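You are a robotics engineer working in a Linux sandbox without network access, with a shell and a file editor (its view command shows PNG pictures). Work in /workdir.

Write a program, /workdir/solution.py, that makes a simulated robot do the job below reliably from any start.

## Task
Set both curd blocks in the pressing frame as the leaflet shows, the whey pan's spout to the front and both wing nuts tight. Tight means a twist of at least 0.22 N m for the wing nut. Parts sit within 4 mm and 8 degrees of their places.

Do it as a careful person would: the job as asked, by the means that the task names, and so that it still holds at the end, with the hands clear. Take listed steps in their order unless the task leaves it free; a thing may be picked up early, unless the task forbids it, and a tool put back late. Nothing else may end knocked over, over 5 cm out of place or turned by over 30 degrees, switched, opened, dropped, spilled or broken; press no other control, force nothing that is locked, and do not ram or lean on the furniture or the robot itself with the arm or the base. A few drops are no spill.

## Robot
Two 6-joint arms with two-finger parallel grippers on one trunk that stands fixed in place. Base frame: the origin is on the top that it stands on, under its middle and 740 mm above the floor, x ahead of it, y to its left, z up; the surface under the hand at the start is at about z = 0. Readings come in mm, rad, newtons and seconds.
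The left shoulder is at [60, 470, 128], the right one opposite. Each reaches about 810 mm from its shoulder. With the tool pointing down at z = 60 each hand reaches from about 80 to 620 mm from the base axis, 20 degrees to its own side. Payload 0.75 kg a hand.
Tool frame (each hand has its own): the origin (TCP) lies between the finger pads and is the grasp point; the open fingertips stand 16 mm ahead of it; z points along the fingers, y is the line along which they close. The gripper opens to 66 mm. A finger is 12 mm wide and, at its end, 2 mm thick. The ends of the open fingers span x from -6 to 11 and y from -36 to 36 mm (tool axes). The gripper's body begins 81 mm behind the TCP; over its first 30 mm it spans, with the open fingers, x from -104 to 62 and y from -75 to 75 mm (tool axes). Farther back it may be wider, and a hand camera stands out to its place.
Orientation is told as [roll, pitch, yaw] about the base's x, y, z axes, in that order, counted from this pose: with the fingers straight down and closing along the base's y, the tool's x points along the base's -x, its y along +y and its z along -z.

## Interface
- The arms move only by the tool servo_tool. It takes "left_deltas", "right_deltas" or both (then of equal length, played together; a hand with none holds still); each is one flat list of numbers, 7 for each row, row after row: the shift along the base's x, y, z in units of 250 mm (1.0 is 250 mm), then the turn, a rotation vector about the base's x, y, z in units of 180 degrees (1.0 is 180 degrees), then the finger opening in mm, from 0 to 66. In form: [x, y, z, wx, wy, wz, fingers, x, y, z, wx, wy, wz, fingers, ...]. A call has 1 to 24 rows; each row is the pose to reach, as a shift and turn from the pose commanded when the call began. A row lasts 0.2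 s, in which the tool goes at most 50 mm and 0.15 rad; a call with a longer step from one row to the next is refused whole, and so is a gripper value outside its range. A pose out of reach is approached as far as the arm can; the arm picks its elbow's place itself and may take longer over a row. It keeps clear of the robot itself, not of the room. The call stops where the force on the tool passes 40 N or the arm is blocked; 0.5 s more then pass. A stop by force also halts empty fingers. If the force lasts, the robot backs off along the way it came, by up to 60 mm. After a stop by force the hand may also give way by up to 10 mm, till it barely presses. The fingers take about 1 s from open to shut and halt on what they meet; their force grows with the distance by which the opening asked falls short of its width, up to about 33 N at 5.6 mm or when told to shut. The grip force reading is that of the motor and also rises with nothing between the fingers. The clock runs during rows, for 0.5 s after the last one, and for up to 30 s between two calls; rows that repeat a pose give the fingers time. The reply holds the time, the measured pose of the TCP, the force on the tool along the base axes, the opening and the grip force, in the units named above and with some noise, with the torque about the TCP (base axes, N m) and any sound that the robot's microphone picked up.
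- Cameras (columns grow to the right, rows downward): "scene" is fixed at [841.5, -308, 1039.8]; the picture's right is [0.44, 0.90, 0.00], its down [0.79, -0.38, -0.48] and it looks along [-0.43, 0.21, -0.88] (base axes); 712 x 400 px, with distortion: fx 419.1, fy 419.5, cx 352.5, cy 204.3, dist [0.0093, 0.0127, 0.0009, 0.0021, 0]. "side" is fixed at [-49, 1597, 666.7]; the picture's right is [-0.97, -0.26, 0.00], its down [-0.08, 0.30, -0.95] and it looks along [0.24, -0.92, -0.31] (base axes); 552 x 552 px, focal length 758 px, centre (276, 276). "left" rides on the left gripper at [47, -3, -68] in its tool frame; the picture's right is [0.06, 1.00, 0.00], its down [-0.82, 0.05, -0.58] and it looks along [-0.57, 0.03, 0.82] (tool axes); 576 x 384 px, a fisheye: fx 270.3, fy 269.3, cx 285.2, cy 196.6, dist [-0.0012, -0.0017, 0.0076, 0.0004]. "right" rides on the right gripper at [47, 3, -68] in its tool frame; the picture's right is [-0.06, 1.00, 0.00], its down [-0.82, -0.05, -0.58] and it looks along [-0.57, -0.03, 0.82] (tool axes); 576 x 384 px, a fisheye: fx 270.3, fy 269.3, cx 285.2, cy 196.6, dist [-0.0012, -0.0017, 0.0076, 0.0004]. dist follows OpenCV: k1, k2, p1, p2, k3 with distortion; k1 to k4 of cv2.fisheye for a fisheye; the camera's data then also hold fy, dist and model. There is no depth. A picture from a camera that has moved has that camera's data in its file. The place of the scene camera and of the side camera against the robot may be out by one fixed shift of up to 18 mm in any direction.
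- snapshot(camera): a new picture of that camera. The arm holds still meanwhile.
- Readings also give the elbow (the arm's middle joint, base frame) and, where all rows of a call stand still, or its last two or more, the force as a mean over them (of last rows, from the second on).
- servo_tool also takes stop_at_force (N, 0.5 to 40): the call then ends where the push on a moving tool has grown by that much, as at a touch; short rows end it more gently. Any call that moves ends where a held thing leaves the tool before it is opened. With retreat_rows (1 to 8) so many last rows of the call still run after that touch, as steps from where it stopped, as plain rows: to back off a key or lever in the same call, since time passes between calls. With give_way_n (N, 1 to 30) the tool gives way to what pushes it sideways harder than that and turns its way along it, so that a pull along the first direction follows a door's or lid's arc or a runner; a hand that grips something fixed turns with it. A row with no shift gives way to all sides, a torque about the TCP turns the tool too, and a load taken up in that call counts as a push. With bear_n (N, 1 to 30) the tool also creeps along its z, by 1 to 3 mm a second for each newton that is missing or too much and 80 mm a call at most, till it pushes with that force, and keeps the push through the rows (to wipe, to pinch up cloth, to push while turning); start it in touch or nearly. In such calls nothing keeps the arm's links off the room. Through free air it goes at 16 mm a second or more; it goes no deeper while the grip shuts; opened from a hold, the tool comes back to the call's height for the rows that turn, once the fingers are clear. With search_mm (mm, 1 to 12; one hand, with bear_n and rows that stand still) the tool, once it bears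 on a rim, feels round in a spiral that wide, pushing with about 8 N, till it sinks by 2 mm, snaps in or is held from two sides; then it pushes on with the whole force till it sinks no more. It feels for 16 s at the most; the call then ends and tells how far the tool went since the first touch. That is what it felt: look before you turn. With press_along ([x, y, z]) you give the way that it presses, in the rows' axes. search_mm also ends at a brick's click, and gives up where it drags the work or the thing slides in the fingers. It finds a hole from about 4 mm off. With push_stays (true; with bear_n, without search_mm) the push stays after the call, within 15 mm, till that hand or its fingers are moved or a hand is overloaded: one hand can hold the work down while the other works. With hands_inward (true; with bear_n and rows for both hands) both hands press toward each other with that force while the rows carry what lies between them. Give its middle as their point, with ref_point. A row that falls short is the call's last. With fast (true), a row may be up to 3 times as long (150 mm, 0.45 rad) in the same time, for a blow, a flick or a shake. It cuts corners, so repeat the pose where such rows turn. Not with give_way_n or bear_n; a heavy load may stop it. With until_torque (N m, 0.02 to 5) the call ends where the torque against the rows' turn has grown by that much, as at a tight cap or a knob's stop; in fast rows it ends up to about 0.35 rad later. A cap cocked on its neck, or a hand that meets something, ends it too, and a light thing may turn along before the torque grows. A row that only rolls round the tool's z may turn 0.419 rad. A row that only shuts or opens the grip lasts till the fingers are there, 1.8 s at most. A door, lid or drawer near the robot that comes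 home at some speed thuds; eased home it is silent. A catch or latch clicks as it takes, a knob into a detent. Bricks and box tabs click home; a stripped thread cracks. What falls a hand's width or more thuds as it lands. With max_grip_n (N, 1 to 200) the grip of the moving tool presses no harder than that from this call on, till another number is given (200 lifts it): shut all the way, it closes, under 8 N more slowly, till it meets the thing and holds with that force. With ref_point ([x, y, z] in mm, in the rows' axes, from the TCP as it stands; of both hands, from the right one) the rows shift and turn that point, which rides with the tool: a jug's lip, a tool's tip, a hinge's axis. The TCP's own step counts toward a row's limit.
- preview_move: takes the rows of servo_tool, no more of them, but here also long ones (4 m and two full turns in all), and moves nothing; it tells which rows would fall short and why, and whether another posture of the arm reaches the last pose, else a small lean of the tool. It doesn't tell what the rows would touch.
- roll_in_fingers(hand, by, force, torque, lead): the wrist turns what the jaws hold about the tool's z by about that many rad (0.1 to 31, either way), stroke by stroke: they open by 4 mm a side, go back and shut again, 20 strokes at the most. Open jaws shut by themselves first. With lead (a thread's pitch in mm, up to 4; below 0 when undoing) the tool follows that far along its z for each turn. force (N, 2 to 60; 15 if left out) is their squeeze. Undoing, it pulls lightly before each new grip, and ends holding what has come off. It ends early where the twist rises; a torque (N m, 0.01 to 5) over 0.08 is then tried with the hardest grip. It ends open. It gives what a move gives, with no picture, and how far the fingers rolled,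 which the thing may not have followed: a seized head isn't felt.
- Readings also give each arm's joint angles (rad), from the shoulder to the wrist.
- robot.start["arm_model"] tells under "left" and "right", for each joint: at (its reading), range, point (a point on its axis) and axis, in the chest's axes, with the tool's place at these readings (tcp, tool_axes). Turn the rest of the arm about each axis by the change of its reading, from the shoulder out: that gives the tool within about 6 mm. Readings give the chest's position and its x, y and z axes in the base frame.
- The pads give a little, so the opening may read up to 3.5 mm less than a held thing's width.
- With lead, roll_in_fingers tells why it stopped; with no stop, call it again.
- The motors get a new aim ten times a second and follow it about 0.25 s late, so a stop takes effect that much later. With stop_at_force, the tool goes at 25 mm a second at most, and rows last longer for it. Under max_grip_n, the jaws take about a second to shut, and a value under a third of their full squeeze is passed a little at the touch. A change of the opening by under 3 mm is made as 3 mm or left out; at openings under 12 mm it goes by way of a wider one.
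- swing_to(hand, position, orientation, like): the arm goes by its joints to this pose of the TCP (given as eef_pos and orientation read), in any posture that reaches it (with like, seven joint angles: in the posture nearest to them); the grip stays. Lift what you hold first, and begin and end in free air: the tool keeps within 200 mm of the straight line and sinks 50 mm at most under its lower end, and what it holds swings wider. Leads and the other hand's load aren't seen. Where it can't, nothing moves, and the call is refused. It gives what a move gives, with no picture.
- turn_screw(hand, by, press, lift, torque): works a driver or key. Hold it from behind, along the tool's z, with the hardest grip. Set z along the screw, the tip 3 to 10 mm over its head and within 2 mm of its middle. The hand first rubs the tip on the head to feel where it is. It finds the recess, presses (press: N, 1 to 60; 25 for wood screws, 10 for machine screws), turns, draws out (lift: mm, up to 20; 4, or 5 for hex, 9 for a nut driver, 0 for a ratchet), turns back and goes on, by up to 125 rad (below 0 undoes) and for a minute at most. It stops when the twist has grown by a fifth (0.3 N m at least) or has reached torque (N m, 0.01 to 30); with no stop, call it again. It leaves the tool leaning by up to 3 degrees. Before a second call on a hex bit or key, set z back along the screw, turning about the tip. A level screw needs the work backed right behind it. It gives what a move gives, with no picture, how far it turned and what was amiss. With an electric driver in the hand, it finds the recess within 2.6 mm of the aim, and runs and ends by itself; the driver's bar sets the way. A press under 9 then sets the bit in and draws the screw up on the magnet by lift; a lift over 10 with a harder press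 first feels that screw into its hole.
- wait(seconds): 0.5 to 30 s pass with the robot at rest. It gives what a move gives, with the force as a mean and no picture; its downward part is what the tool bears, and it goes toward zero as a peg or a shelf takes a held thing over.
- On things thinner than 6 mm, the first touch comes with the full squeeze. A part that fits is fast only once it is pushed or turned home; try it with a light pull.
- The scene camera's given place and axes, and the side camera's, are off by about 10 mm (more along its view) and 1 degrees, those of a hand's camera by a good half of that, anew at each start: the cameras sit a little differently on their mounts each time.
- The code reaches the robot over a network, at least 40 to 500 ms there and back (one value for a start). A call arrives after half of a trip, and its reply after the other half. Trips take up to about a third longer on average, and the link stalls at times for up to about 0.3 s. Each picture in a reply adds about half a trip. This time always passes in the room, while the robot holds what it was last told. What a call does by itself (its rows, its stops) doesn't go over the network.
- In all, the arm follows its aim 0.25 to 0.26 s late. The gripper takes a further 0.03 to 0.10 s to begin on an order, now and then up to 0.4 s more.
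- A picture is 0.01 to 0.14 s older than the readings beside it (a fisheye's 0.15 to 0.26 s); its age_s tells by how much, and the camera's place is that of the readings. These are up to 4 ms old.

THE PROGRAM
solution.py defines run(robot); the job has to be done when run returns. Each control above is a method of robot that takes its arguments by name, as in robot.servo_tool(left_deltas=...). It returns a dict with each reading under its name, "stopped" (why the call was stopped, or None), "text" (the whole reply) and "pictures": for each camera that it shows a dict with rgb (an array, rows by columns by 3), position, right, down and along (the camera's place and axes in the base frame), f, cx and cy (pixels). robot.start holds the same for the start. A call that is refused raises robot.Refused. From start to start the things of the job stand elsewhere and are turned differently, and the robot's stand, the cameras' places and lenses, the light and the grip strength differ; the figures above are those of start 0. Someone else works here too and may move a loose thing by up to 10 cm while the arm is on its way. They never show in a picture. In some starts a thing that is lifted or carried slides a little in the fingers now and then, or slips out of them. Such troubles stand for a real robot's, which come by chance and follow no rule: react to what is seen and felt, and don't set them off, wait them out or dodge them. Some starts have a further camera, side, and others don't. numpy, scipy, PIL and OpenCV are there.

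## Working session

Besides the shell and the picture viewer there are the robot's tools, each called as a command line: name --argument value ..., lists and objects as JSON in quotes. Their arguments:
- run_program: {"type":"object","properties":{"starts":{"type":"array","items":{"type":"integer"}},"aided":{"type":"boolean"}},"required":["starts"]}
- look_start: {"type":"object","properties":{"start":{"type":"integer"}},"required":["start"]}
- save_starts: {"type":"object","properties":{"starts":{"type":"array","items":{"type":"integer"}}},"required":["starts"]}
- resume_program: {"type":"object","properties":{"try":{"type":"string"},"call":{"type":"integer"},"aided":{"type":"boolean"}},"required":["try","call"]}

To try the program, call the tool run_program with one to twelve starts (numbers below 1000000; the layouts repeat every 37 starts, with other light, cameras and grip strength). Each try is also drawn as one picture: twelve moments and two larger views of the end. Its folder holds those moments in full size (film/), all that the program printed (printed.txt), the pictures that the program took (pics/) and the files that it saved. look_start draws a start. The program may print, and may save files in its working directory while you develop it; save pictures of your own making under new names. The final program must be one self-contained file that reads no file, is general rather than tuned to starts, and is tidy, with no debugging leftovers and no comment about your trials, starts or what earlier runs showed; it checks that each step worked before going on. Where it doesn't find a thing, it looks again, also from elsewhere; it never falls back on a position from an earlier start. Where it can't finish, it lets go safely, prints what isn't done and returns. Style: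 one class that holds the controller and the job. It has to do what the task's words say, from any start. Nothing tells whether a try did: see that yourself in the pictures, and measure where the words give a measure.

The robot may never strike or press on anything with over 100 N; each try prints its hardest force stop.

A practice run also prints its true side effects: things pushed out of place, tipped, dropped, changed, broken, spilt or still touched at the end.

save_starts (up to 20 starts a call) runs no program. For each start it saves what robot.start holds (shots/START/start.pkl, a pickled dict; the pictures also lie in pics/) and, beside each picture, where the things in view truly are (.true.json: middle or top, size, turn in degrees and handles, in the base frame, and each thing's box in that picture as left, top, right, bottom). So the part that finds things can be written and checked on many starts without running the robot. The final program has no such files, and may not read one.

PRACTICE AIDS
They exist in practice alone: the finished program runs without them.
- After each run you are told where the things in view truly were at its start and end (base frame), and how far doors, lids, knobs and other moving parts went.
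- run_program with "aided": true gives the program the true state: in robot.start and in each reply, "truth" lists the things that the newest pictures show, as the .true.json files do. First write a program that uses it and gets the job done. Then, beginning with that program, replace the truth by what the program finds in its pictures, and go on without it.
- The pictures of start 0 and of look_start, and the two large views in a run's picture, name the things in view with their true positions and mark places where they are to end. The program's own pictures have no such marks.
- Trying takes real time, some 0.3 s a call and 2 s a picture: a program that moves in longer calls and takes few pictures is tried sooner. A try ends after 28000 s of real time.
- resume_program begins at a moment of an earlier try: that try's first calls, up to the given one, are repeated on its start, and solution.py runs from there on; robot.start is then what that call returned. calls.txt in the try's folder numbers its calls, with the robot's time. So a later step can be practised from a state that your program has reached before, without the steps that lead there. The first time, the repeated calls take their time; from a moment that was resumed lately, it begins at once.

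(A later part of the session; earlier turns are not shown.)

```bash
cd /workdir; cat src/1_helpers.py src/2_models.py
```

```text
"""Sets two curd blocks in the cheese pressing frame, as its leaflet shows.

The hand cameras match the outlines of the parts against solid models. One Kalman filter
holds the poses of all parts together with the errors of the arms and of the camera mounts.
Each part is taken with a grip planned against those models, lined up over its seat by sight,
lowered, let go and checked. Lengths are in mm, angles in rad.
"""
import contextlib
import itertools
from types import SimpleNamespace as Record

import cv2
import numpy as np
from scipy.spatial import ConvexHull
from scipy.spatial.transform import Rotation

# ---------------------------------------------------------------- rigid motions

X_AXIS, Y_AXIS, Z_AXIS = np.eye(3)


def pose(position=(0, 0, 0), rotation=np.eye(3)):
    result = np.eye(4)
    result[:3, :3], result[:3, 3] = rotation, position
    return result


def shift(x=0.0, y=0.0, z=0.0):
    return pose((x, y, z))


def turn(axis, angle=1.0):
    return pose(rotation=cv2.Rodrigues(np.asarray(axis, float) * angle)[0])


def inverse(frame):
    return pose(-frame[:3, 3] @ frame[:3, :3], frame[:3, :3].T)


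def carry(frame, points):
    return points @ frame[:3, :3].T + frame[:3, 3]


def nudged(frame, change):
    """The frame shifted by change[:3] and turned about its own origin by change[3:]."""
    return pose(frame[:3, 3] + change[:3], turn(change[3:])[:3, :3] @ frame[:3, :3])


def difference(goal, frame):
    """The change that nudges frame onto goal."""
    spin = Rotation.from_matrix(goal[:3, :3] @ frame[:3, :3].T).as_rotvec()
    return np.r_[goal[:3, 3] - frame[:3, 3], spin]


def steps_between(start, goal, distance, angle):
    """Poses along the straight way from start to goal, at most so far apart."""
    change = difference(goal, start)
    count = int(max(np.linalg.norm(change[:3]) / distance, np.linalg.norm(change[3:]) / angle)) + 1
    return [nudged(start, change * (k + 1) / count) for k in range(count)]


def cross_matrix(v):
    return np.array([[0, -v[2], v[1]], [v[2], 0, -v[0]], [-v[1], v[0], 0]])


def unit(v):
    return v / (np.linalg.norm(v, axis=-1, keepdims=True) + 1e-12)


def heading(frame):
    return np.arctan2(frame[1, 0] - frame[0, 1], frame[0, 0] + frame[1, 1])


def lean(frame):
    return np.arccos(np.clip(frame[2, 2], -1, 1))


def wrapped(angle, period=2 * np.pi):
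    return (angle + period / 2) % period - period / 2


# ---------------------------------------------------------------- solids

TABLE, WOOD, STEEL, BLUE, WHITE, CREAM, RED, BLACK, BRASS, SHINY, OTHER = range(11)


def bounded(points, **fields):
    middle = (points.min(0) + points.max(0)) / 2
    size = np.linalg.norm(points - middle, axis=1).max()
    return Record(points=points, middle=middle, size=size, **fields)


def hull(points, material):
    """A convex solid, with its faces as planes and its edges with the two faces at each."""
    points = np.array(points, float)
    shell = ConvexHull(points)
    ends, faces = [], []
    for i, neighbours in enumerate(shell.neighbors):
        for corner, j in enumerate(neighbours):
            if j > i and shell.equations[i, :3] @ shell.equations[j, :3] < 0.9999:
                ends.append(points[np.delete(shell.simplices[i], corner)])
                faces.append(shell.equations[[i, j]])
    return bounded(points, material=material, radius=None, ends=np.array(ends),
                   faces=np.array(faces), planes=np.unique(shell.equations.round(6), axis=0))


def box(xs, ys, zs, material, bevel=0.0):
    corners = np.array(list(itertools.product(xs, ys, zs)), float)
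    inward = np.sign(corners.mean(0) - corners) * bevel
    return hull(np.vstack([corners + inward * keep for keep in 1 - np.eye(3)]), material)


def tube(radius, zs, material, bore=0.0, at=(0, 0)):
    """An upright cylinder, hollow if it has a bore."""
    angles = np.arange(12) * np.pi / 6
    rim = at + radius * np.c_[np.cos(angles), np.sin(angles)]
    points = np.vstack([np.c_[rim, np.full(12, z)] for z in zs])
    return bounded(points, material=material, radius=radius, bore=bore, zs=zs,
                   at=np.array(at, float))


def chamfered(radius, zs, material, bevel, at=(0, 0)):
    return [tube(radius, (zs[0] + bevel, zs[1] - bevel), material, at=at),
            tube(radius - bevel, zs, material, at=at)]


def shape(solids, ragged=0.0, **fields):
    """A body of several solids, whose upper and lower edges may be uneven by ragged."""
    points = np.vstack([solid.points for solid in solids])
    return bounded(points, solids=solids, ragged=ragged, **fields)


def circle_span(radius, start, rays):
    a, b = (rays[:, :2] ** 2).sum(1) + 1e-12, rays[:, :2] @ start
    square = b * b - a * (start @ start - radius ** 2)
    root = np.sqrt(np.maximum(square, 0))
    return np.where(square > 0, (-b - root) / a, 1e9), np.where(square > 0, (root - b) / a, -1e9)


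def ray_span(solid, eye, rays):
    """Where each ray enters and leaves the solid; it misses if it leaves first."""
    if solid.radius is None:
        slope = rays @ solid.planes[:, :3].T + 1e-12
        reach = -(solid.planes[:, :3] @ eye + solid.planes[:, 3]) / slope
        return np.where(slope < 0, reach, -1e9).max(1), np.where(slope > 0, reach, 1e9).min(1)
    caps = (np.array(solid.zs)[:, None] - eye[2]) / (rays[:, 2] + 1e-12)
    enter, leave = circle_span(solid.radius, eye[:2] - solid.at, rays)
    enter, leave = np.maximum(enter, caps.min(0)), np.minimum(leave, caps.max(0))
    if solid.bore:
        near, far = circle_span(solid.bore, eye[:2] - solid.at, rays)
        enter = np.where((near <= enter) & (enter <= far), far, enter)
    return enter, leave


def aimed_at(ball, eye, rays):
    way = ball.middle - eye
    square = way @ way - ball.size ** 2
    return np.nonzero(rays @ way > (np.sqrt(square) if square > 0 else -1e9))[0]


def cast(eye, rays, bodies):
    """For each ray the material that it meets first, and which of the (shape, pose) bodies."""
    depth = eye[2] / np.maximum(-rays[:, 2], 1e-6)
    material, owner = np.full(len(rays), TABLE), np.full(len(rays), -1)
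    for number, (form, frame) in enumerate(bodies):
        start, ways = carry(inverse(frame), eye), rays @ frame[:3, :3]
        near = aimed_at(form, start, ways)
        ways = ways[near]
        for solid in form.solids if len(near) else ():
            some = aimed_at(solid, start, ways)
            if len(some):
                enter, leave = ray_span(solid, start, ways[some])
                hit = (0 < enter) & (enter < leave) & (enter < depth[near[some]])
                which = near[some[hit]]
                depth[which], material[which], owner[which] = enter[hit], solid.material, number
    return material, owner


def silhouette(solid, eye, spacing):
    """Points on the solid's outline as seen from eye, with tangents and outward directions."""
    pieces, lines = [], []
    if solid.radius is None:
        front = solid.faces[..., :3] @ eye + solid.faces[..., 3] > 0
        edge = front[:, 0] != front[:, 1]
        lines = list(zip(solid.ends[edge], solid.faces[edge, :, :3].sum(1)))
    else:
        for radius, sign in ((solid.radius, 1), (solid.bore, -1))[:2 if solid.bore else 1]:
            angles = np.linspace(0, 2 * np.pi, max(8, int(6.3 * radius / spacing)), False)
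            out = np.c_[np.cos(angles), np.sin(angles), 0 * angles]
            for z, cap in zip(solid.zs, (-Z_AXIS, Z_AXIS)):
                points = np.r_[solid.at, z] + radius * out
                edge = (sign * ((eye - points) * out).sum(1) > 0) != ((eye - points) @ cap > 0)
                along = out[edge][:, [1, 0, 2]] * (-1, 1, 0)
                pieces.append(np.c_[points[edge], along, sign * out[edge] + cap])
        way = eye[:2] - solid.at
        for side in (-1, 1) if np.hypot(*way) > solid.radius else ():
            angle = np.arctan2(way[1], way[0]) + side * np.arccos(solid.radius / np.hypot(*way))
            out = np.array([np.cos(angle), np.sin(angle), 0])
            lines.append((np.array([(*solid.at, z) for z in solid.zs]) + solid.radius * out, out))
    for (first, last), out in lines:
        length = np.linalg.norm(last - first)
        count = int(length / spacing + 0.6)
        piece = np.empty((count, 9))
        piece[:, :3] = first + (last - first) * (np.arange(count)[:, None] + 0.5) / max(count, 1)
        piece[:, 3:6], piece[:, 6:] = (last - first) / length, out
        pieces.append(piece)
    return np.vstack(pieces + [np.empty((0, 9))])


def solid_distance(solid, points):
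    """How far the points are outside the solid; a little too small beside its corners."""
    if solid.radius is None:
        return (points @ solid.planes[:, :3].T + solid.planes[:, 3]).max(1)
    radial = np.hypot(points[:, 0] - solid.at[0], points[:, 1] - solid.at[1])
    side = np.maximum(radial - solid.radius, solid.bore - radial if solid.bore else -1e9)
    return np.maximum(side, np.maximum(solid.zs[0] - points[:, 2], points[:, 2] - solid.zs[1]))


def obstacles(bodies):
    """The solids of the (shape, pose) bodies, each with the box that holds it."""
    parts = [(solid, frame) for form, frame in bodies for solid in form.solids]
    corners = [carry(frame, solid.points) for solid, frame in parts]
    return Record(parts=[(solid, inverse(frame)) for solid, frame in parts],
                  low=np.array([points.min(0) for points in corners]) - 2,
                  high=np.array([points.max(0) for points in corners]) + 2)


def clearance(points, around, enough):
    """The least distance of the points from the obstacles around, at most enough."""
    planes = np.ascontiguousarray(points.T)
    gaps = np.maximum(around.low - planes.max(1), planes.min(1) - around.high).max(1)
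    for index in np.argsort(gaps):
        if gaps[index] >= enough:
            break
        low, high = around.low[index, :, None], around.high[index, :, None]
        near = np.maximum(low - planes, planes - high).max(0) < enough
        if near.any():
            solid, view = around.parts[index]
            enough = min(enough, solid_distance(solid, carry(view, points[near])).min())
    return enough


def skin(solids, spacing):
    """Points spread over the surfaces of the solids."""
    points = []
    for solid in solids:
        low, high = solid.points.min(0), solid.points.max(0)
        axes = [np.linspace(a, b, int((b - a) / spacing) + 2) for a, b in zip(low, high)]
        grid = np.stack(np.meshgrid(*axes), -1).reshape(-1, 3)
        depth = solid_distance(solid, grid)
        points += [grid[(depth < 0.01) & (depth > -spacing * 0.7)], solid.points]
        for first, last in solid.ends if solid.radius is None else ():
            points.append(np.linspace(first, last, int(np.linalg.norm(last - first) / spacing) + 2))
    return np.unique(np.vstack(points).round(1), axis=0)


# ---------------------------------------------------------------- the things on the table

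SIDES = (-1, 1)
STUD_Y, SHOULDER_Z, BAR_TOP, STUD_TOP = 108.0, 136.5, 154.5, 167.0
RING_Y = 48.0
WING = ((9, 2.5), (18.5, 7), (25, 17.7), (23, 24.5), (15, 25), (8, 13))

# Each part has its origin under its middle, with y along its length. Its outline repeats after
# a turn by period, which is 0 for round parts.
SHAPES = {
    'frame': shape(
        [box((-60, 60), (-135, 135), (0, 20), WOOD, 2)]
        + [tube(radius, zs, SHINY, at=(0, side * STUD_Y)) for side in SIDES
           for radius, zs in ((8, (20, SHOULDER_Z)), (4.9, (SHOULDER_Z, STUD_TOP - 1.5)),
                              (4.2, (STUD_TOP - 1.5, STUD_TOP)))]
        + [tube(3, (20, 29), SHINY, at=(a * x, b * y))
           for x, y in ((46, 60), (24, 94)) for a in SIDES for b in SIDES],
        count=1, period=np.pi),
    'leaflet': shape(
        [hull([(x, side * 210, z) for side in SIDES
               for x, z in ((-96, 2), (-93, 0), (93, 265), (96, 263))], CREAM),
         box((-93, 96), (-210, 210), (0, 3), CREAM),
         hull([(x, side * 130, z) for side in SIDES
               for x, z in ((-90, 0), (85, 245), (85, 0))], OTHER)],
        count=1, period=2 * np.pi),
    'pan': shape(
        [box((-39, 39), (-87, 87), (0, 4), STEEL), box((39, 41), (-89, 89), (0, 18), STEEL),
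         box((-75, -39), (-9, 9), (0, 2), STEEL)]
        + [box(xs, (side * y0, side * y1), (0, top), STEEL) for side in SIDES
           for xs, y0, y1, top in (((-39, 39), 87, 89, 18), ((-41, -39), 9, 89, 18),
                                   ((-75, -41), 9, 11, 11))],
        count=1, period=2 * np.pi),
    'bar': shape(
        [box((-18, 18), (-128, 128), (0, 18), WOOD, 1)]
        + [tube(6, (-0.05, 18.05), OTHER, at=(0, side * STUD_Y)) for side in SIDES],
        count=1, period=np.pi),
    'guide': shape(
        [tube(37, (0, 9), BLUE, 31, (0, side * RING_Y)) for side in SIDES]
        + [box((-12, 12), (-16, 16), (0, 9), BLUE), box((-15, 15), (-5.3, 5.3), (9, 30), BLUE)],
        count=1, period=np.pi),
    'mould': shape([tube(29.5, (0, 66), WHITE, 27), tube(27, (0, 4), WHITE)], count=2, period=0),
    'curd': shape(chamfered(24.5, (0, 46), CREAM, 2), count=2, period=0),
    'follower': shape([tube(25, (0, 12), BLUE)] + chamfered(9.5, (9, 36), BLUE, 1),
                      count=2, period=0),
    'spring': shape([tube(14, (4, 37.5), RED, 11)], ragged=2.0, count=2, period=0),
    'pad': shape([tube(17, (8, 18), BLACK), tube(10, (0, 8), BLACK)], count=2, period=0),
    'nut': shape(
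        [tube(radius, (0, top), BRASS, 5.5) for radius, top in ((9, 13.5), (10, 6.8), (11.1, 1.5))]
        + [hull([(x, side * y, z) for x in (-2.4, 2.4) for y, z in WING], BRASS) for side in SIDES],
        count=2, period=np.pi),
}
TABLE_TOP = ((-40, -650), (780, 650))

# How each part is handled. A grip is a point of the part, the direction along which the fingers
# close, counted from its y, and its width there. The part meets its seat's rim when it is entry
# above its place, and is let go drop above it; play is how far to the side it may then be.
ACROSS = np.pi / 2
HANDLING = {kind: Record(grips=grips, force=force, sag=sag, entry=entry, drop=drop, play=play)
            for kind, grips, force, sag, entry, drop, play in (
    ('pan', [((40, 0, 11), side * ACROSS, 2) for side in SIDES], 200, 0.010, 9, 0, 2),
    ('guide', [((0, 0, 19), 0, 10.6), ((0, 0, 19), ACROSS, 30)], 20, 0.001, 14, 0, 2),
    ('mould', [((0, 0, 50), 0, 59)], 12, 0.001, 9, 0, 1.5),
    ('curd', [((0, 0, 42), 0, 49)], 4, 0.003, 62, 31, 2.5),
    ('follower', [((0, 0, 29), 0, 19)], 15, 0.001, 16, 1.5, 2),
    ('spring', [((0, 0, 28), 0, 28)], 12, 0.001, 24, 2, 1.5),
    ('pad', [((0, 0, 13), 0, 34)], 12, 0.001, 8, 1, 1),
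    ('bar', [((0, 0, 10), ACROSS, 36)], 200, 0.004, 30.5, 1, 1),
    ('nut', [((0, 0, 10), ACROSS + side * np.pi / 8, 18.6) for side in SIDES],
     25, 0.001, 3, -1.2, 1.3))}
SKINS = {kind: skin(SHAPES[kind].solids, 8) for kind in HANDLING}

# For parts that can topple: the angles about their y at which they then rest, and the height
# and the width at which they are gripped along their y to be stood up again.
TOPPLING = {kind: Record(rests=np.radians(rests), height=height, width=width)
            for kind, rests, height, width in (
    ('mould', [90], 33, 59), ('curd', [90], 23, 49), ('follower', [123], 6, 50),
    ('spring', [90], 20, 28), ('pad', [49, 90, 180], 13, 34), ('nut', [100], 19, 49))}


def squeezed_curd(opening):
    """A curd block as it looks between fingers that are so far apart."""
    angles = np.arange(32) * np.pi / 16
    oval = np.c_[np.cos(angles), np.sin(angles) * min((opening + 1) / 49, 1)]
    rims = [np.c_[radius * oval, np.full(32, z)]
            for radius, z in ((22.5, 0), (24.5, 2), (24.5, 44), (22.5, 46))]
    return shape([hull(np.vstack(rims), CREAM)], period=0)


def resting(kind, angle):
    """The pose of a part that lies on the table at this angle, its middle over the origin."""
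    frame = turn(Y_AXIS, angle) @ shift(*-SHAPES[kind].middle)
    return shift(z=-carry(frame, SHAPES[kind].points)[:, 2].min()) @ frame


def raised(angle):
    """The angle at which a toppled part is put down next: upright, or a quarter turn nearer."""
    return angle - np.sign(angle) * ACROSS if abs(angle) > 1.66 else 0.0


def toppled(frame):
    return lean(frame) > 0.4


# ---------------------------------------------------------------- the robot

SHOULDERS = {'left': (60, 470, 128), 'right': (60, -470, 128)}
JOINT_SIGNS = {'left': (-1, 1, 1, -1, 1, -1), 'right': (1, 1, 1, 1, 1, 1)}
LINKS = ((0, 0, 0), (0, 0, 0), (59.55, 0, 300), (0, 0, 300), (0, 0, 0), (0, 0, 0))
JOINT_AXES = (Z_AXIS, Y_AXIS, Y_AXIS, Z_AXIS, Y_AXIS, Z_AXIS)
WRIST_TO_TOOL = 199.8
JOINT_RANGE = np.array([(-2.6, 2.6), (-1.7, 1.2), (0.42, 3.0), (-1.3, 1.3), (0.35, 2.16),
                        (-3.0, 3.0)])
DOWNWARD = turn(Y_AXIS, np.pi)
FULL_OPENING = 66.0
FIXTURES = shape([tube(40, (0, 80), OTHER, at=(20, 0)), tube(22, (80, 900), OTHER, at=(20, 0))]
                 + [tube(radius, (0, top), OTHER, at=SHOULDERS[side][:2]) for side in SHOULDERS
                    for radius, top in ((100, 12), (65, 170))])

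# The fingers, with y counted outward from the gripping face, and the rest of the hand.
FINGER_SECTIONS = ((16, -1, 9.2, 0, 1.5), (-30, -16.6, 18.2, 4, 20.7), (-50, -25, 26, 5, 30))
FINGERS = {side: shape(
    [hull([(x, side * y, z) for z, x0, x1, y0, y1 in FINGER_SECTIONS
           for x in (x0, x1) for y in (y0, y1)], OTHER),
     box((-26, 28), (side * 1, side * 32), (-76, -44), OTHER, 4)]) for side in SIDES}
FINGER_EDGES = (((-0.8, -0.2, 15.6), (9.2, 0, 16), 1, 8),
                ((-0.8, -0.2, 15.6), (-16.6, 3.96, -30), -1, 24),
                ((9.2, 0.28, 16), (15.5, 14.6, -16.2), 1, 18))
PALM = shape([box(*spans, OTHER) for spans in (
    ((-112, -55), (-27, 27), (-145, -98)), ((-55, -30), (-20, 20), (-142, -120)),
    ((-30, 30), (-20, 20), (-145, -75)), ((-24, 24), (-77, 77), (-103, -74)),
    ((30, 70), (-14, 14), (-102, -70)), ((-36, 36), (-36, 36), (-236, -145)))])
FINGER_SKINS = {side: skin(FINGERS[side].solids, 7) for side in SIDES}
PALM_SKIN = skin(PALM.solids, 14)
LIMB = shape([box((-28, 28), (-32, 32), (-300, 0), OTHER)])
FOREARM_SKIN = skin(LIMB.solids, 28)
PAD_MIDDLE = np.array([3.5, 0, 10])
LONGEST_REACH = 596.0

# A joint turns only once its motor's aim leads it by its sag, plus or minus its friction. These
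# are the first guesses of both, the doubt about them, and the scatter from move to move.
LEADS = np.array([(0, 3), (-19, 16), (-6, 7), (0, 1.7), (0, 3.8), (0, 2)]) * 1e-3
LEAD_DOUBT = np.array([(0.5, 1.2), (7, 5), (3, 2), (0.5, 0.7), (1.5, 1.5), (0.5, 0.7)]) * 1e-3
LEAD_SCATTER = np.array([2, 3, 4, 2.5, 4, 3]) * 1e-3


def ways_to_hold(kind):
    """Poses of the tool in the part's axes, leaning about the line along which it closes."""
    grips, own = [], obstacles([(SHAPES[kind], np.eye(4))])
    for number, (point, angle, width) in enumerate(HANDLING[kind].grips):
        opening = min(width + 15, FULL_OPENING)
        hand = np.vstack([PALM_SKIN] + [FINGER_SKINS[s] + (0, s * opening / 2, 0) for s in SIDES])
        for tilt in np.radians(np.arange(-48, 49, 8)):
            tool = (shift(*point) @ turn(Z_AXIS, angle) @ turn(Y_AXIS, tilt) @ DOWNWARD
                    @ shift(*-PAD_MIDDLE))
            for rise in range(5):
                if clearance(carry(shift(z=rise) @ tool, hand), own, 2) > 0.9:
                    grips.append(Record(tool=shift(z=rise) @ tool, width=width, opening=opening,
                                        tilt=abs(tilt), give=5 * (kind == 'curd'),
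                                        cost=0.6 * abs(tilt) + 1.2 * tilt ** 2 + 0.1 * number))
                    break
    return sorted(grips, key=lambda grip: grip.cost)


def ways_to_right(kind):
    """Poses of the tool in the axes of a toppled part, from all round its y."""
    width, point = TOPPLING[kind].width, shift(z=TOPPLING[kind].height)
    return [Record(tool=point @ turn(Y_AXIS, tilt) @ DOWNWARD @ shift(*-PAD_MIDDLE - back * Z_AXIS),
                   width=width, opening=min(width + 15, FULL_OPENING), tilt=0, cost=0.1 * back,
                   give=5 * (kind == 'curd'))
            for back in (0, 2, 5) for tilt in np.radians(np.arange(-180, 180, 9))]


GRIPS = {kind: ways_to_hold(kind) for kind in HANDLING}
RIGHTING_GRIPS = {kind: ways_to_right(kind) for kind in TOPPLING}


def chain(side, joints):
    """The frame of each link, and last that of the tool."""
    frames = [pose(SHOULDERS[side])]
    for link, axis, angle in zip(LINKS, JOINT_AXES, joints):
        frames.append(frames[-1] @ pose(link) @ turn(axis, angle))
    return frames[1:] + [frames[-1] @ shift(z=WRIST_TO_TOOL)]


def joint_twists(frames):
    """What a turn of each joint does to the tool, as columns (motion at the origin, turn)."""
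    axes = np.array([frame[:3, :3] @ axis for frame, axis in zip(frames, JOINT_AXES)])
    return np.c_[np.cross([frame[:3, 3] for frame in frames[:6]], axes), axes].T


def solve_joints(side, tool):
    """The joint angles for a pose of the tool, with the arm stretched if it is out of reach."""
    wrist = tool[:3, 3] - WRIST_TO_TOOL * tool[:3, 2] - SHOULDERS[side]
    upper, fore = np.hypot(LINKS[2][0], LINKS[2][2]), LINKS[3][2]
    kink, waist = np.arctan2(LINKS[2][0], LINKS[2][2]), np.arctan2(wrist[1], wrist[0])
    bend = np.arccos(np.clip((wrist @ wrist - upper ** 2 - fore ** 2) / (2 * upper * fore), -1, 1))
    pitch = (np.arctan2(np.hypot(wrist[0], wrist[1]), wrist[2])
             - np.arctan2(fore * np.sin(bend), upper + fore * np.cos(bend)))
    rest = (turn(Z_AXIS, waist) @ turn(Y_AXIS, pitch + bend)).T @ tool
    return np.array([waist, pitch - kink, bend + kink, np.arctan2(rest[1, 2], rest[0, 2]),
                     lean(rest), np.arctan2(rest[2, 1], -rest[2, 0])])


def joint_loads(side, joints):
    """For each joint the factors on its sag and on its friction in this posture."""
    reach = np.linalg.norm(chain(side, joints)[4][:2, 3] - SHOULDERS[side][:2])
    factors = np.ones((6, 2))
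    factors[1] = (reach - 60) / 340, (reach + 120) / 520
    return factors


def nearest_posture(side, tool):
    """Joint angles for a pose of the tool, which leans outward if the arm cannot have it so."""
    for _ in range(6):
        joints = solve_joints(side, tool)
        wrist = tool[:3, 3] - WRIST_TO_TOOL * tool[:3, 2] - SHOULDERS[side]
        angle = max((np.linalg.norm(wrist) - LONGEST_REACH) / WRIST_TO_TOOL, joints[4] - 2.08)
        if angle < 0.001:
            break
        tool = nudged(tool, np.r_[0, 0, 0, unit(np.cross(tool[:3, 2], wrist)) * min(angle, 0.3)])
    return np.clip(joints, JOINT_RANGE[:, 0] + 0.05, JOINT_RANGE[:, 1] - 0.05)


def within_range(joints, margin=0.0):
    return bool(np.all((joints > JOINT_RANGE[:, 0] + margin)
                       & (joints < JOINT_RANGE[:, 1] - margin)))


# ---------------------------------------------------------------- pictures

# Material and weight, then mean and spread of log brightness, log red/green and log blue/green,
# all counted from the colour of the table.
COLOURS = (
    (TABLE, .65, (-.1, 0, 0), (.2, .026, .03)),
    (TABLE, .25, (.12, .03, .03), (.15, .028, .03)),
    (TABLE, .1, (-.6, -.02, -.03), (.3, .035, .045)),
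    (WOOD, .2, (-.6, .33, -.35), (.28, .04, .07)),
    (WOOD, .45, (.14, .29, -.2), (.2, .035, .05)),
    (WOOD, .35, (.3, .23, -.13), (.15, .055, .045)),
    (STEEL, .25, (-.6, .09, .08), (.35, .035, .04)),
    (STEEL, .75, (.08, .1, .115), (.22, .025, .027)),
    (BLUE, .6, (-.38, -.39, .62), (.3, .09, .07)),
    (BLUE, .4, (-.07, -.23, .5), (.22, .09, .08)),
    (WHITE, .2, (-.35, .11, .08), (.3, .028, .035)),
    (WHITE, .8, (.3, .11, .1), (.19, .028, .035)),
    (CREAM, .45, (.2, .14, -.04), (.25, .028, .04)),
    (CREAM, .55, (.56, .11, .11), (.14, .03, .065)),
    (RED, .7, (-.6, .97, .04), (.25, .12, .06)),
    (RED, .3, (-.45, .7, .06), (.2, .17, .06)),
    (BLACK, .4, (-1.1, .11, .12), (.35, .045, .05)),
    (BLACK, .6, (-.4, .12, .14), (.24, .026, .028)),
    (BRASS, .5, (-.97, .28, -.99), (.33, .07, .22)),
    (BRASS, .5, (-.24, .23, -.53), (.3, .065, .2)),
    (SHINY, 1, (-.35, .1, .05), (.55, .07, .1)),
)
ANY_COLOUR = 3.0
IMAGE_CIRCLE = 281
CELL = 4


def project(lens, points):
    """The fisheye's pixels for points in the camera's axes."""
    radial = np.hypot(points[..., 0], points[..., 1]) + 1e-9
    angle = np.arctan2(radial, points[..., 2])
    square = np.minimum(angle ** 2, 2.0)
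    scale = angle * (1 + square * np.polyval(lens['dist'][3::-1], square)) / radial
    return points[..., :2] * scale[..., None] * (lens['f'], lens['fy']) + (lens['cx'], lens['cy'])


def pixel_rays(lens, pixels):
    focal = np.array([lens['f'], lens['fy']])
    plane = (pixels - (lens['cx'], lens['cy'])) / focal
    for _ in range(3):
        angle = np.linalg.norm(plane, axis=-1, keepdims=True) + 1e-9
        rays = np.concatenate([plane * np.sin(angle) / angle, np.cos(angle)], -1)
        plane = plane + (pixels - project(lens, rays)) / focal
    return rays


def camera_frame(picture):
    left, _, right = np.linalg.svd(np.array([picture[k] for k in ('right', 'down', 'along')]).T)
    return pose(picture['position'], left @ right)


def colour_features(rgb):
    logs = np.log(cv2.GaussianBlur(rgb.astype(np.float32), (0, 0), 0.7) + 4)
    return np.dstack([logs.mean(2), logs[..., 0] - logs[..., 1], logs[..., 2] - logs[..., 1]])


def likelihoods(features):
    """For each material how likely each pixel's colour is."""
    result = np.zeros((OTHER + 1,) + features.shape[:2], np.float32)
    planes = np.ascontiguousarray(np.moveaxis(features, 2, 0), np.float32)
    for material, weight, mean, spread in COLOURS:
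        square = sum(np.square((plane - m) / s) for plane, m, s in zip(planes, mean, spread))
        result[material] += float(weight / np.prod(spread)) / np.square(np.square(1 + square / 5))
    result[OTHER] = ANY_COLOUR
    return result


def contrast(shot, first, second, pixels):
    """From 1 where the pixels show the first material to -1 where they show the second."""
    column, row = np.rint(np.moveaxis(pixels, -1, 0)).astype(int)
    height, width = shot.image.shape[:2]
    row, column = np.clip(row, 0, height - 1), np.clip(column, 0, width - 1)
    first, second = shot.likely[first, row, column], shot.likely[second, row, column]
    return (first - second) / (first + second + ANY_COLOUR)


def in_view(shot, pixels):
    """Which pixels lie in the picture and are not covered by the fingers."""
    column, row = (np.moveaxis(pixels, -1, 0) // CELL).astype(int)
    height, width = shot.open.shape
    return shot.open[np.clip(row, 0, height - 1), np.clip(column, 0, width - 1)]


def sharp_edges(shot, pixels, normals, by_hue):
    """How far along each normal the nearest steep change of colour lies, to a part of a pixel.
    Where by_hue is set, changes between shades of grey do not count."""
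    steps = np.arange(-3.5, 3.6, 0.5)
    where = (pixels[:, None] + normals[:, None] * steps[:, None]).astype(np.float32)
    colours = cv2.remap(shot.image, where, None, cv2.INTER_LINEAR, borderMode=cv2.BORDER_REPLICATE)
    change = colours[:, 11] - colours[:, 3]
    change = unit(change - np.outer(change @ shot.grey * by_hue, shot.grey))
    slope = ((colours[:, 2:] - colours[:, :-2]) * change[:, None]).sum(2)
    peak = slope[:, 3:10].argmax(1) + 3
    window = peak[:, None] + np.arange(-3, 4)
    slope = np.take_along_axis(slope, window, 1)
    weight = np.maximum(slope - 0.5 * slope[:, 3:4], 0) + 1e-6
    return (weight * steps[window + 1]).sum(1) / weight.sum(1)


def match_edges(shot, outline, reach):
    """Seeks, along each normal of the outline, the step from its inner to its outer material."""
    steps = np.arange(-reach - 3, reach + 4)
    where = outline.pixels[:, None] + outline.normals[:, None] * steps[:, None]
    sign = contrast(shot, outline.inner[:, None], outline.outer[:, None], where)
    band = sign[:, :-2] + sign[:, 1:-1] + sign[:, 2:]
    score, steps = (band[:, :-4] - band[:, 4:]) / 6, steps[3:-3]
    best = (score * np.exp(-0.25 * (steps / reach) ** 2)).argmax(1)
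    outline.score = score[np.arange(len(best)), best]
    rough = outline.pixels + outline.normals * steps[best, None]
    pair = np.sort([outline.inner, outline.outer], 0)
    by_hue = (pair[0] < STEEL) & (pair[1] == STEEL)
    fine = sharp_edges(shot, rough, outline.normals, by_hue)
    outline.found = rough + outline.normals * fine[:, None]
```

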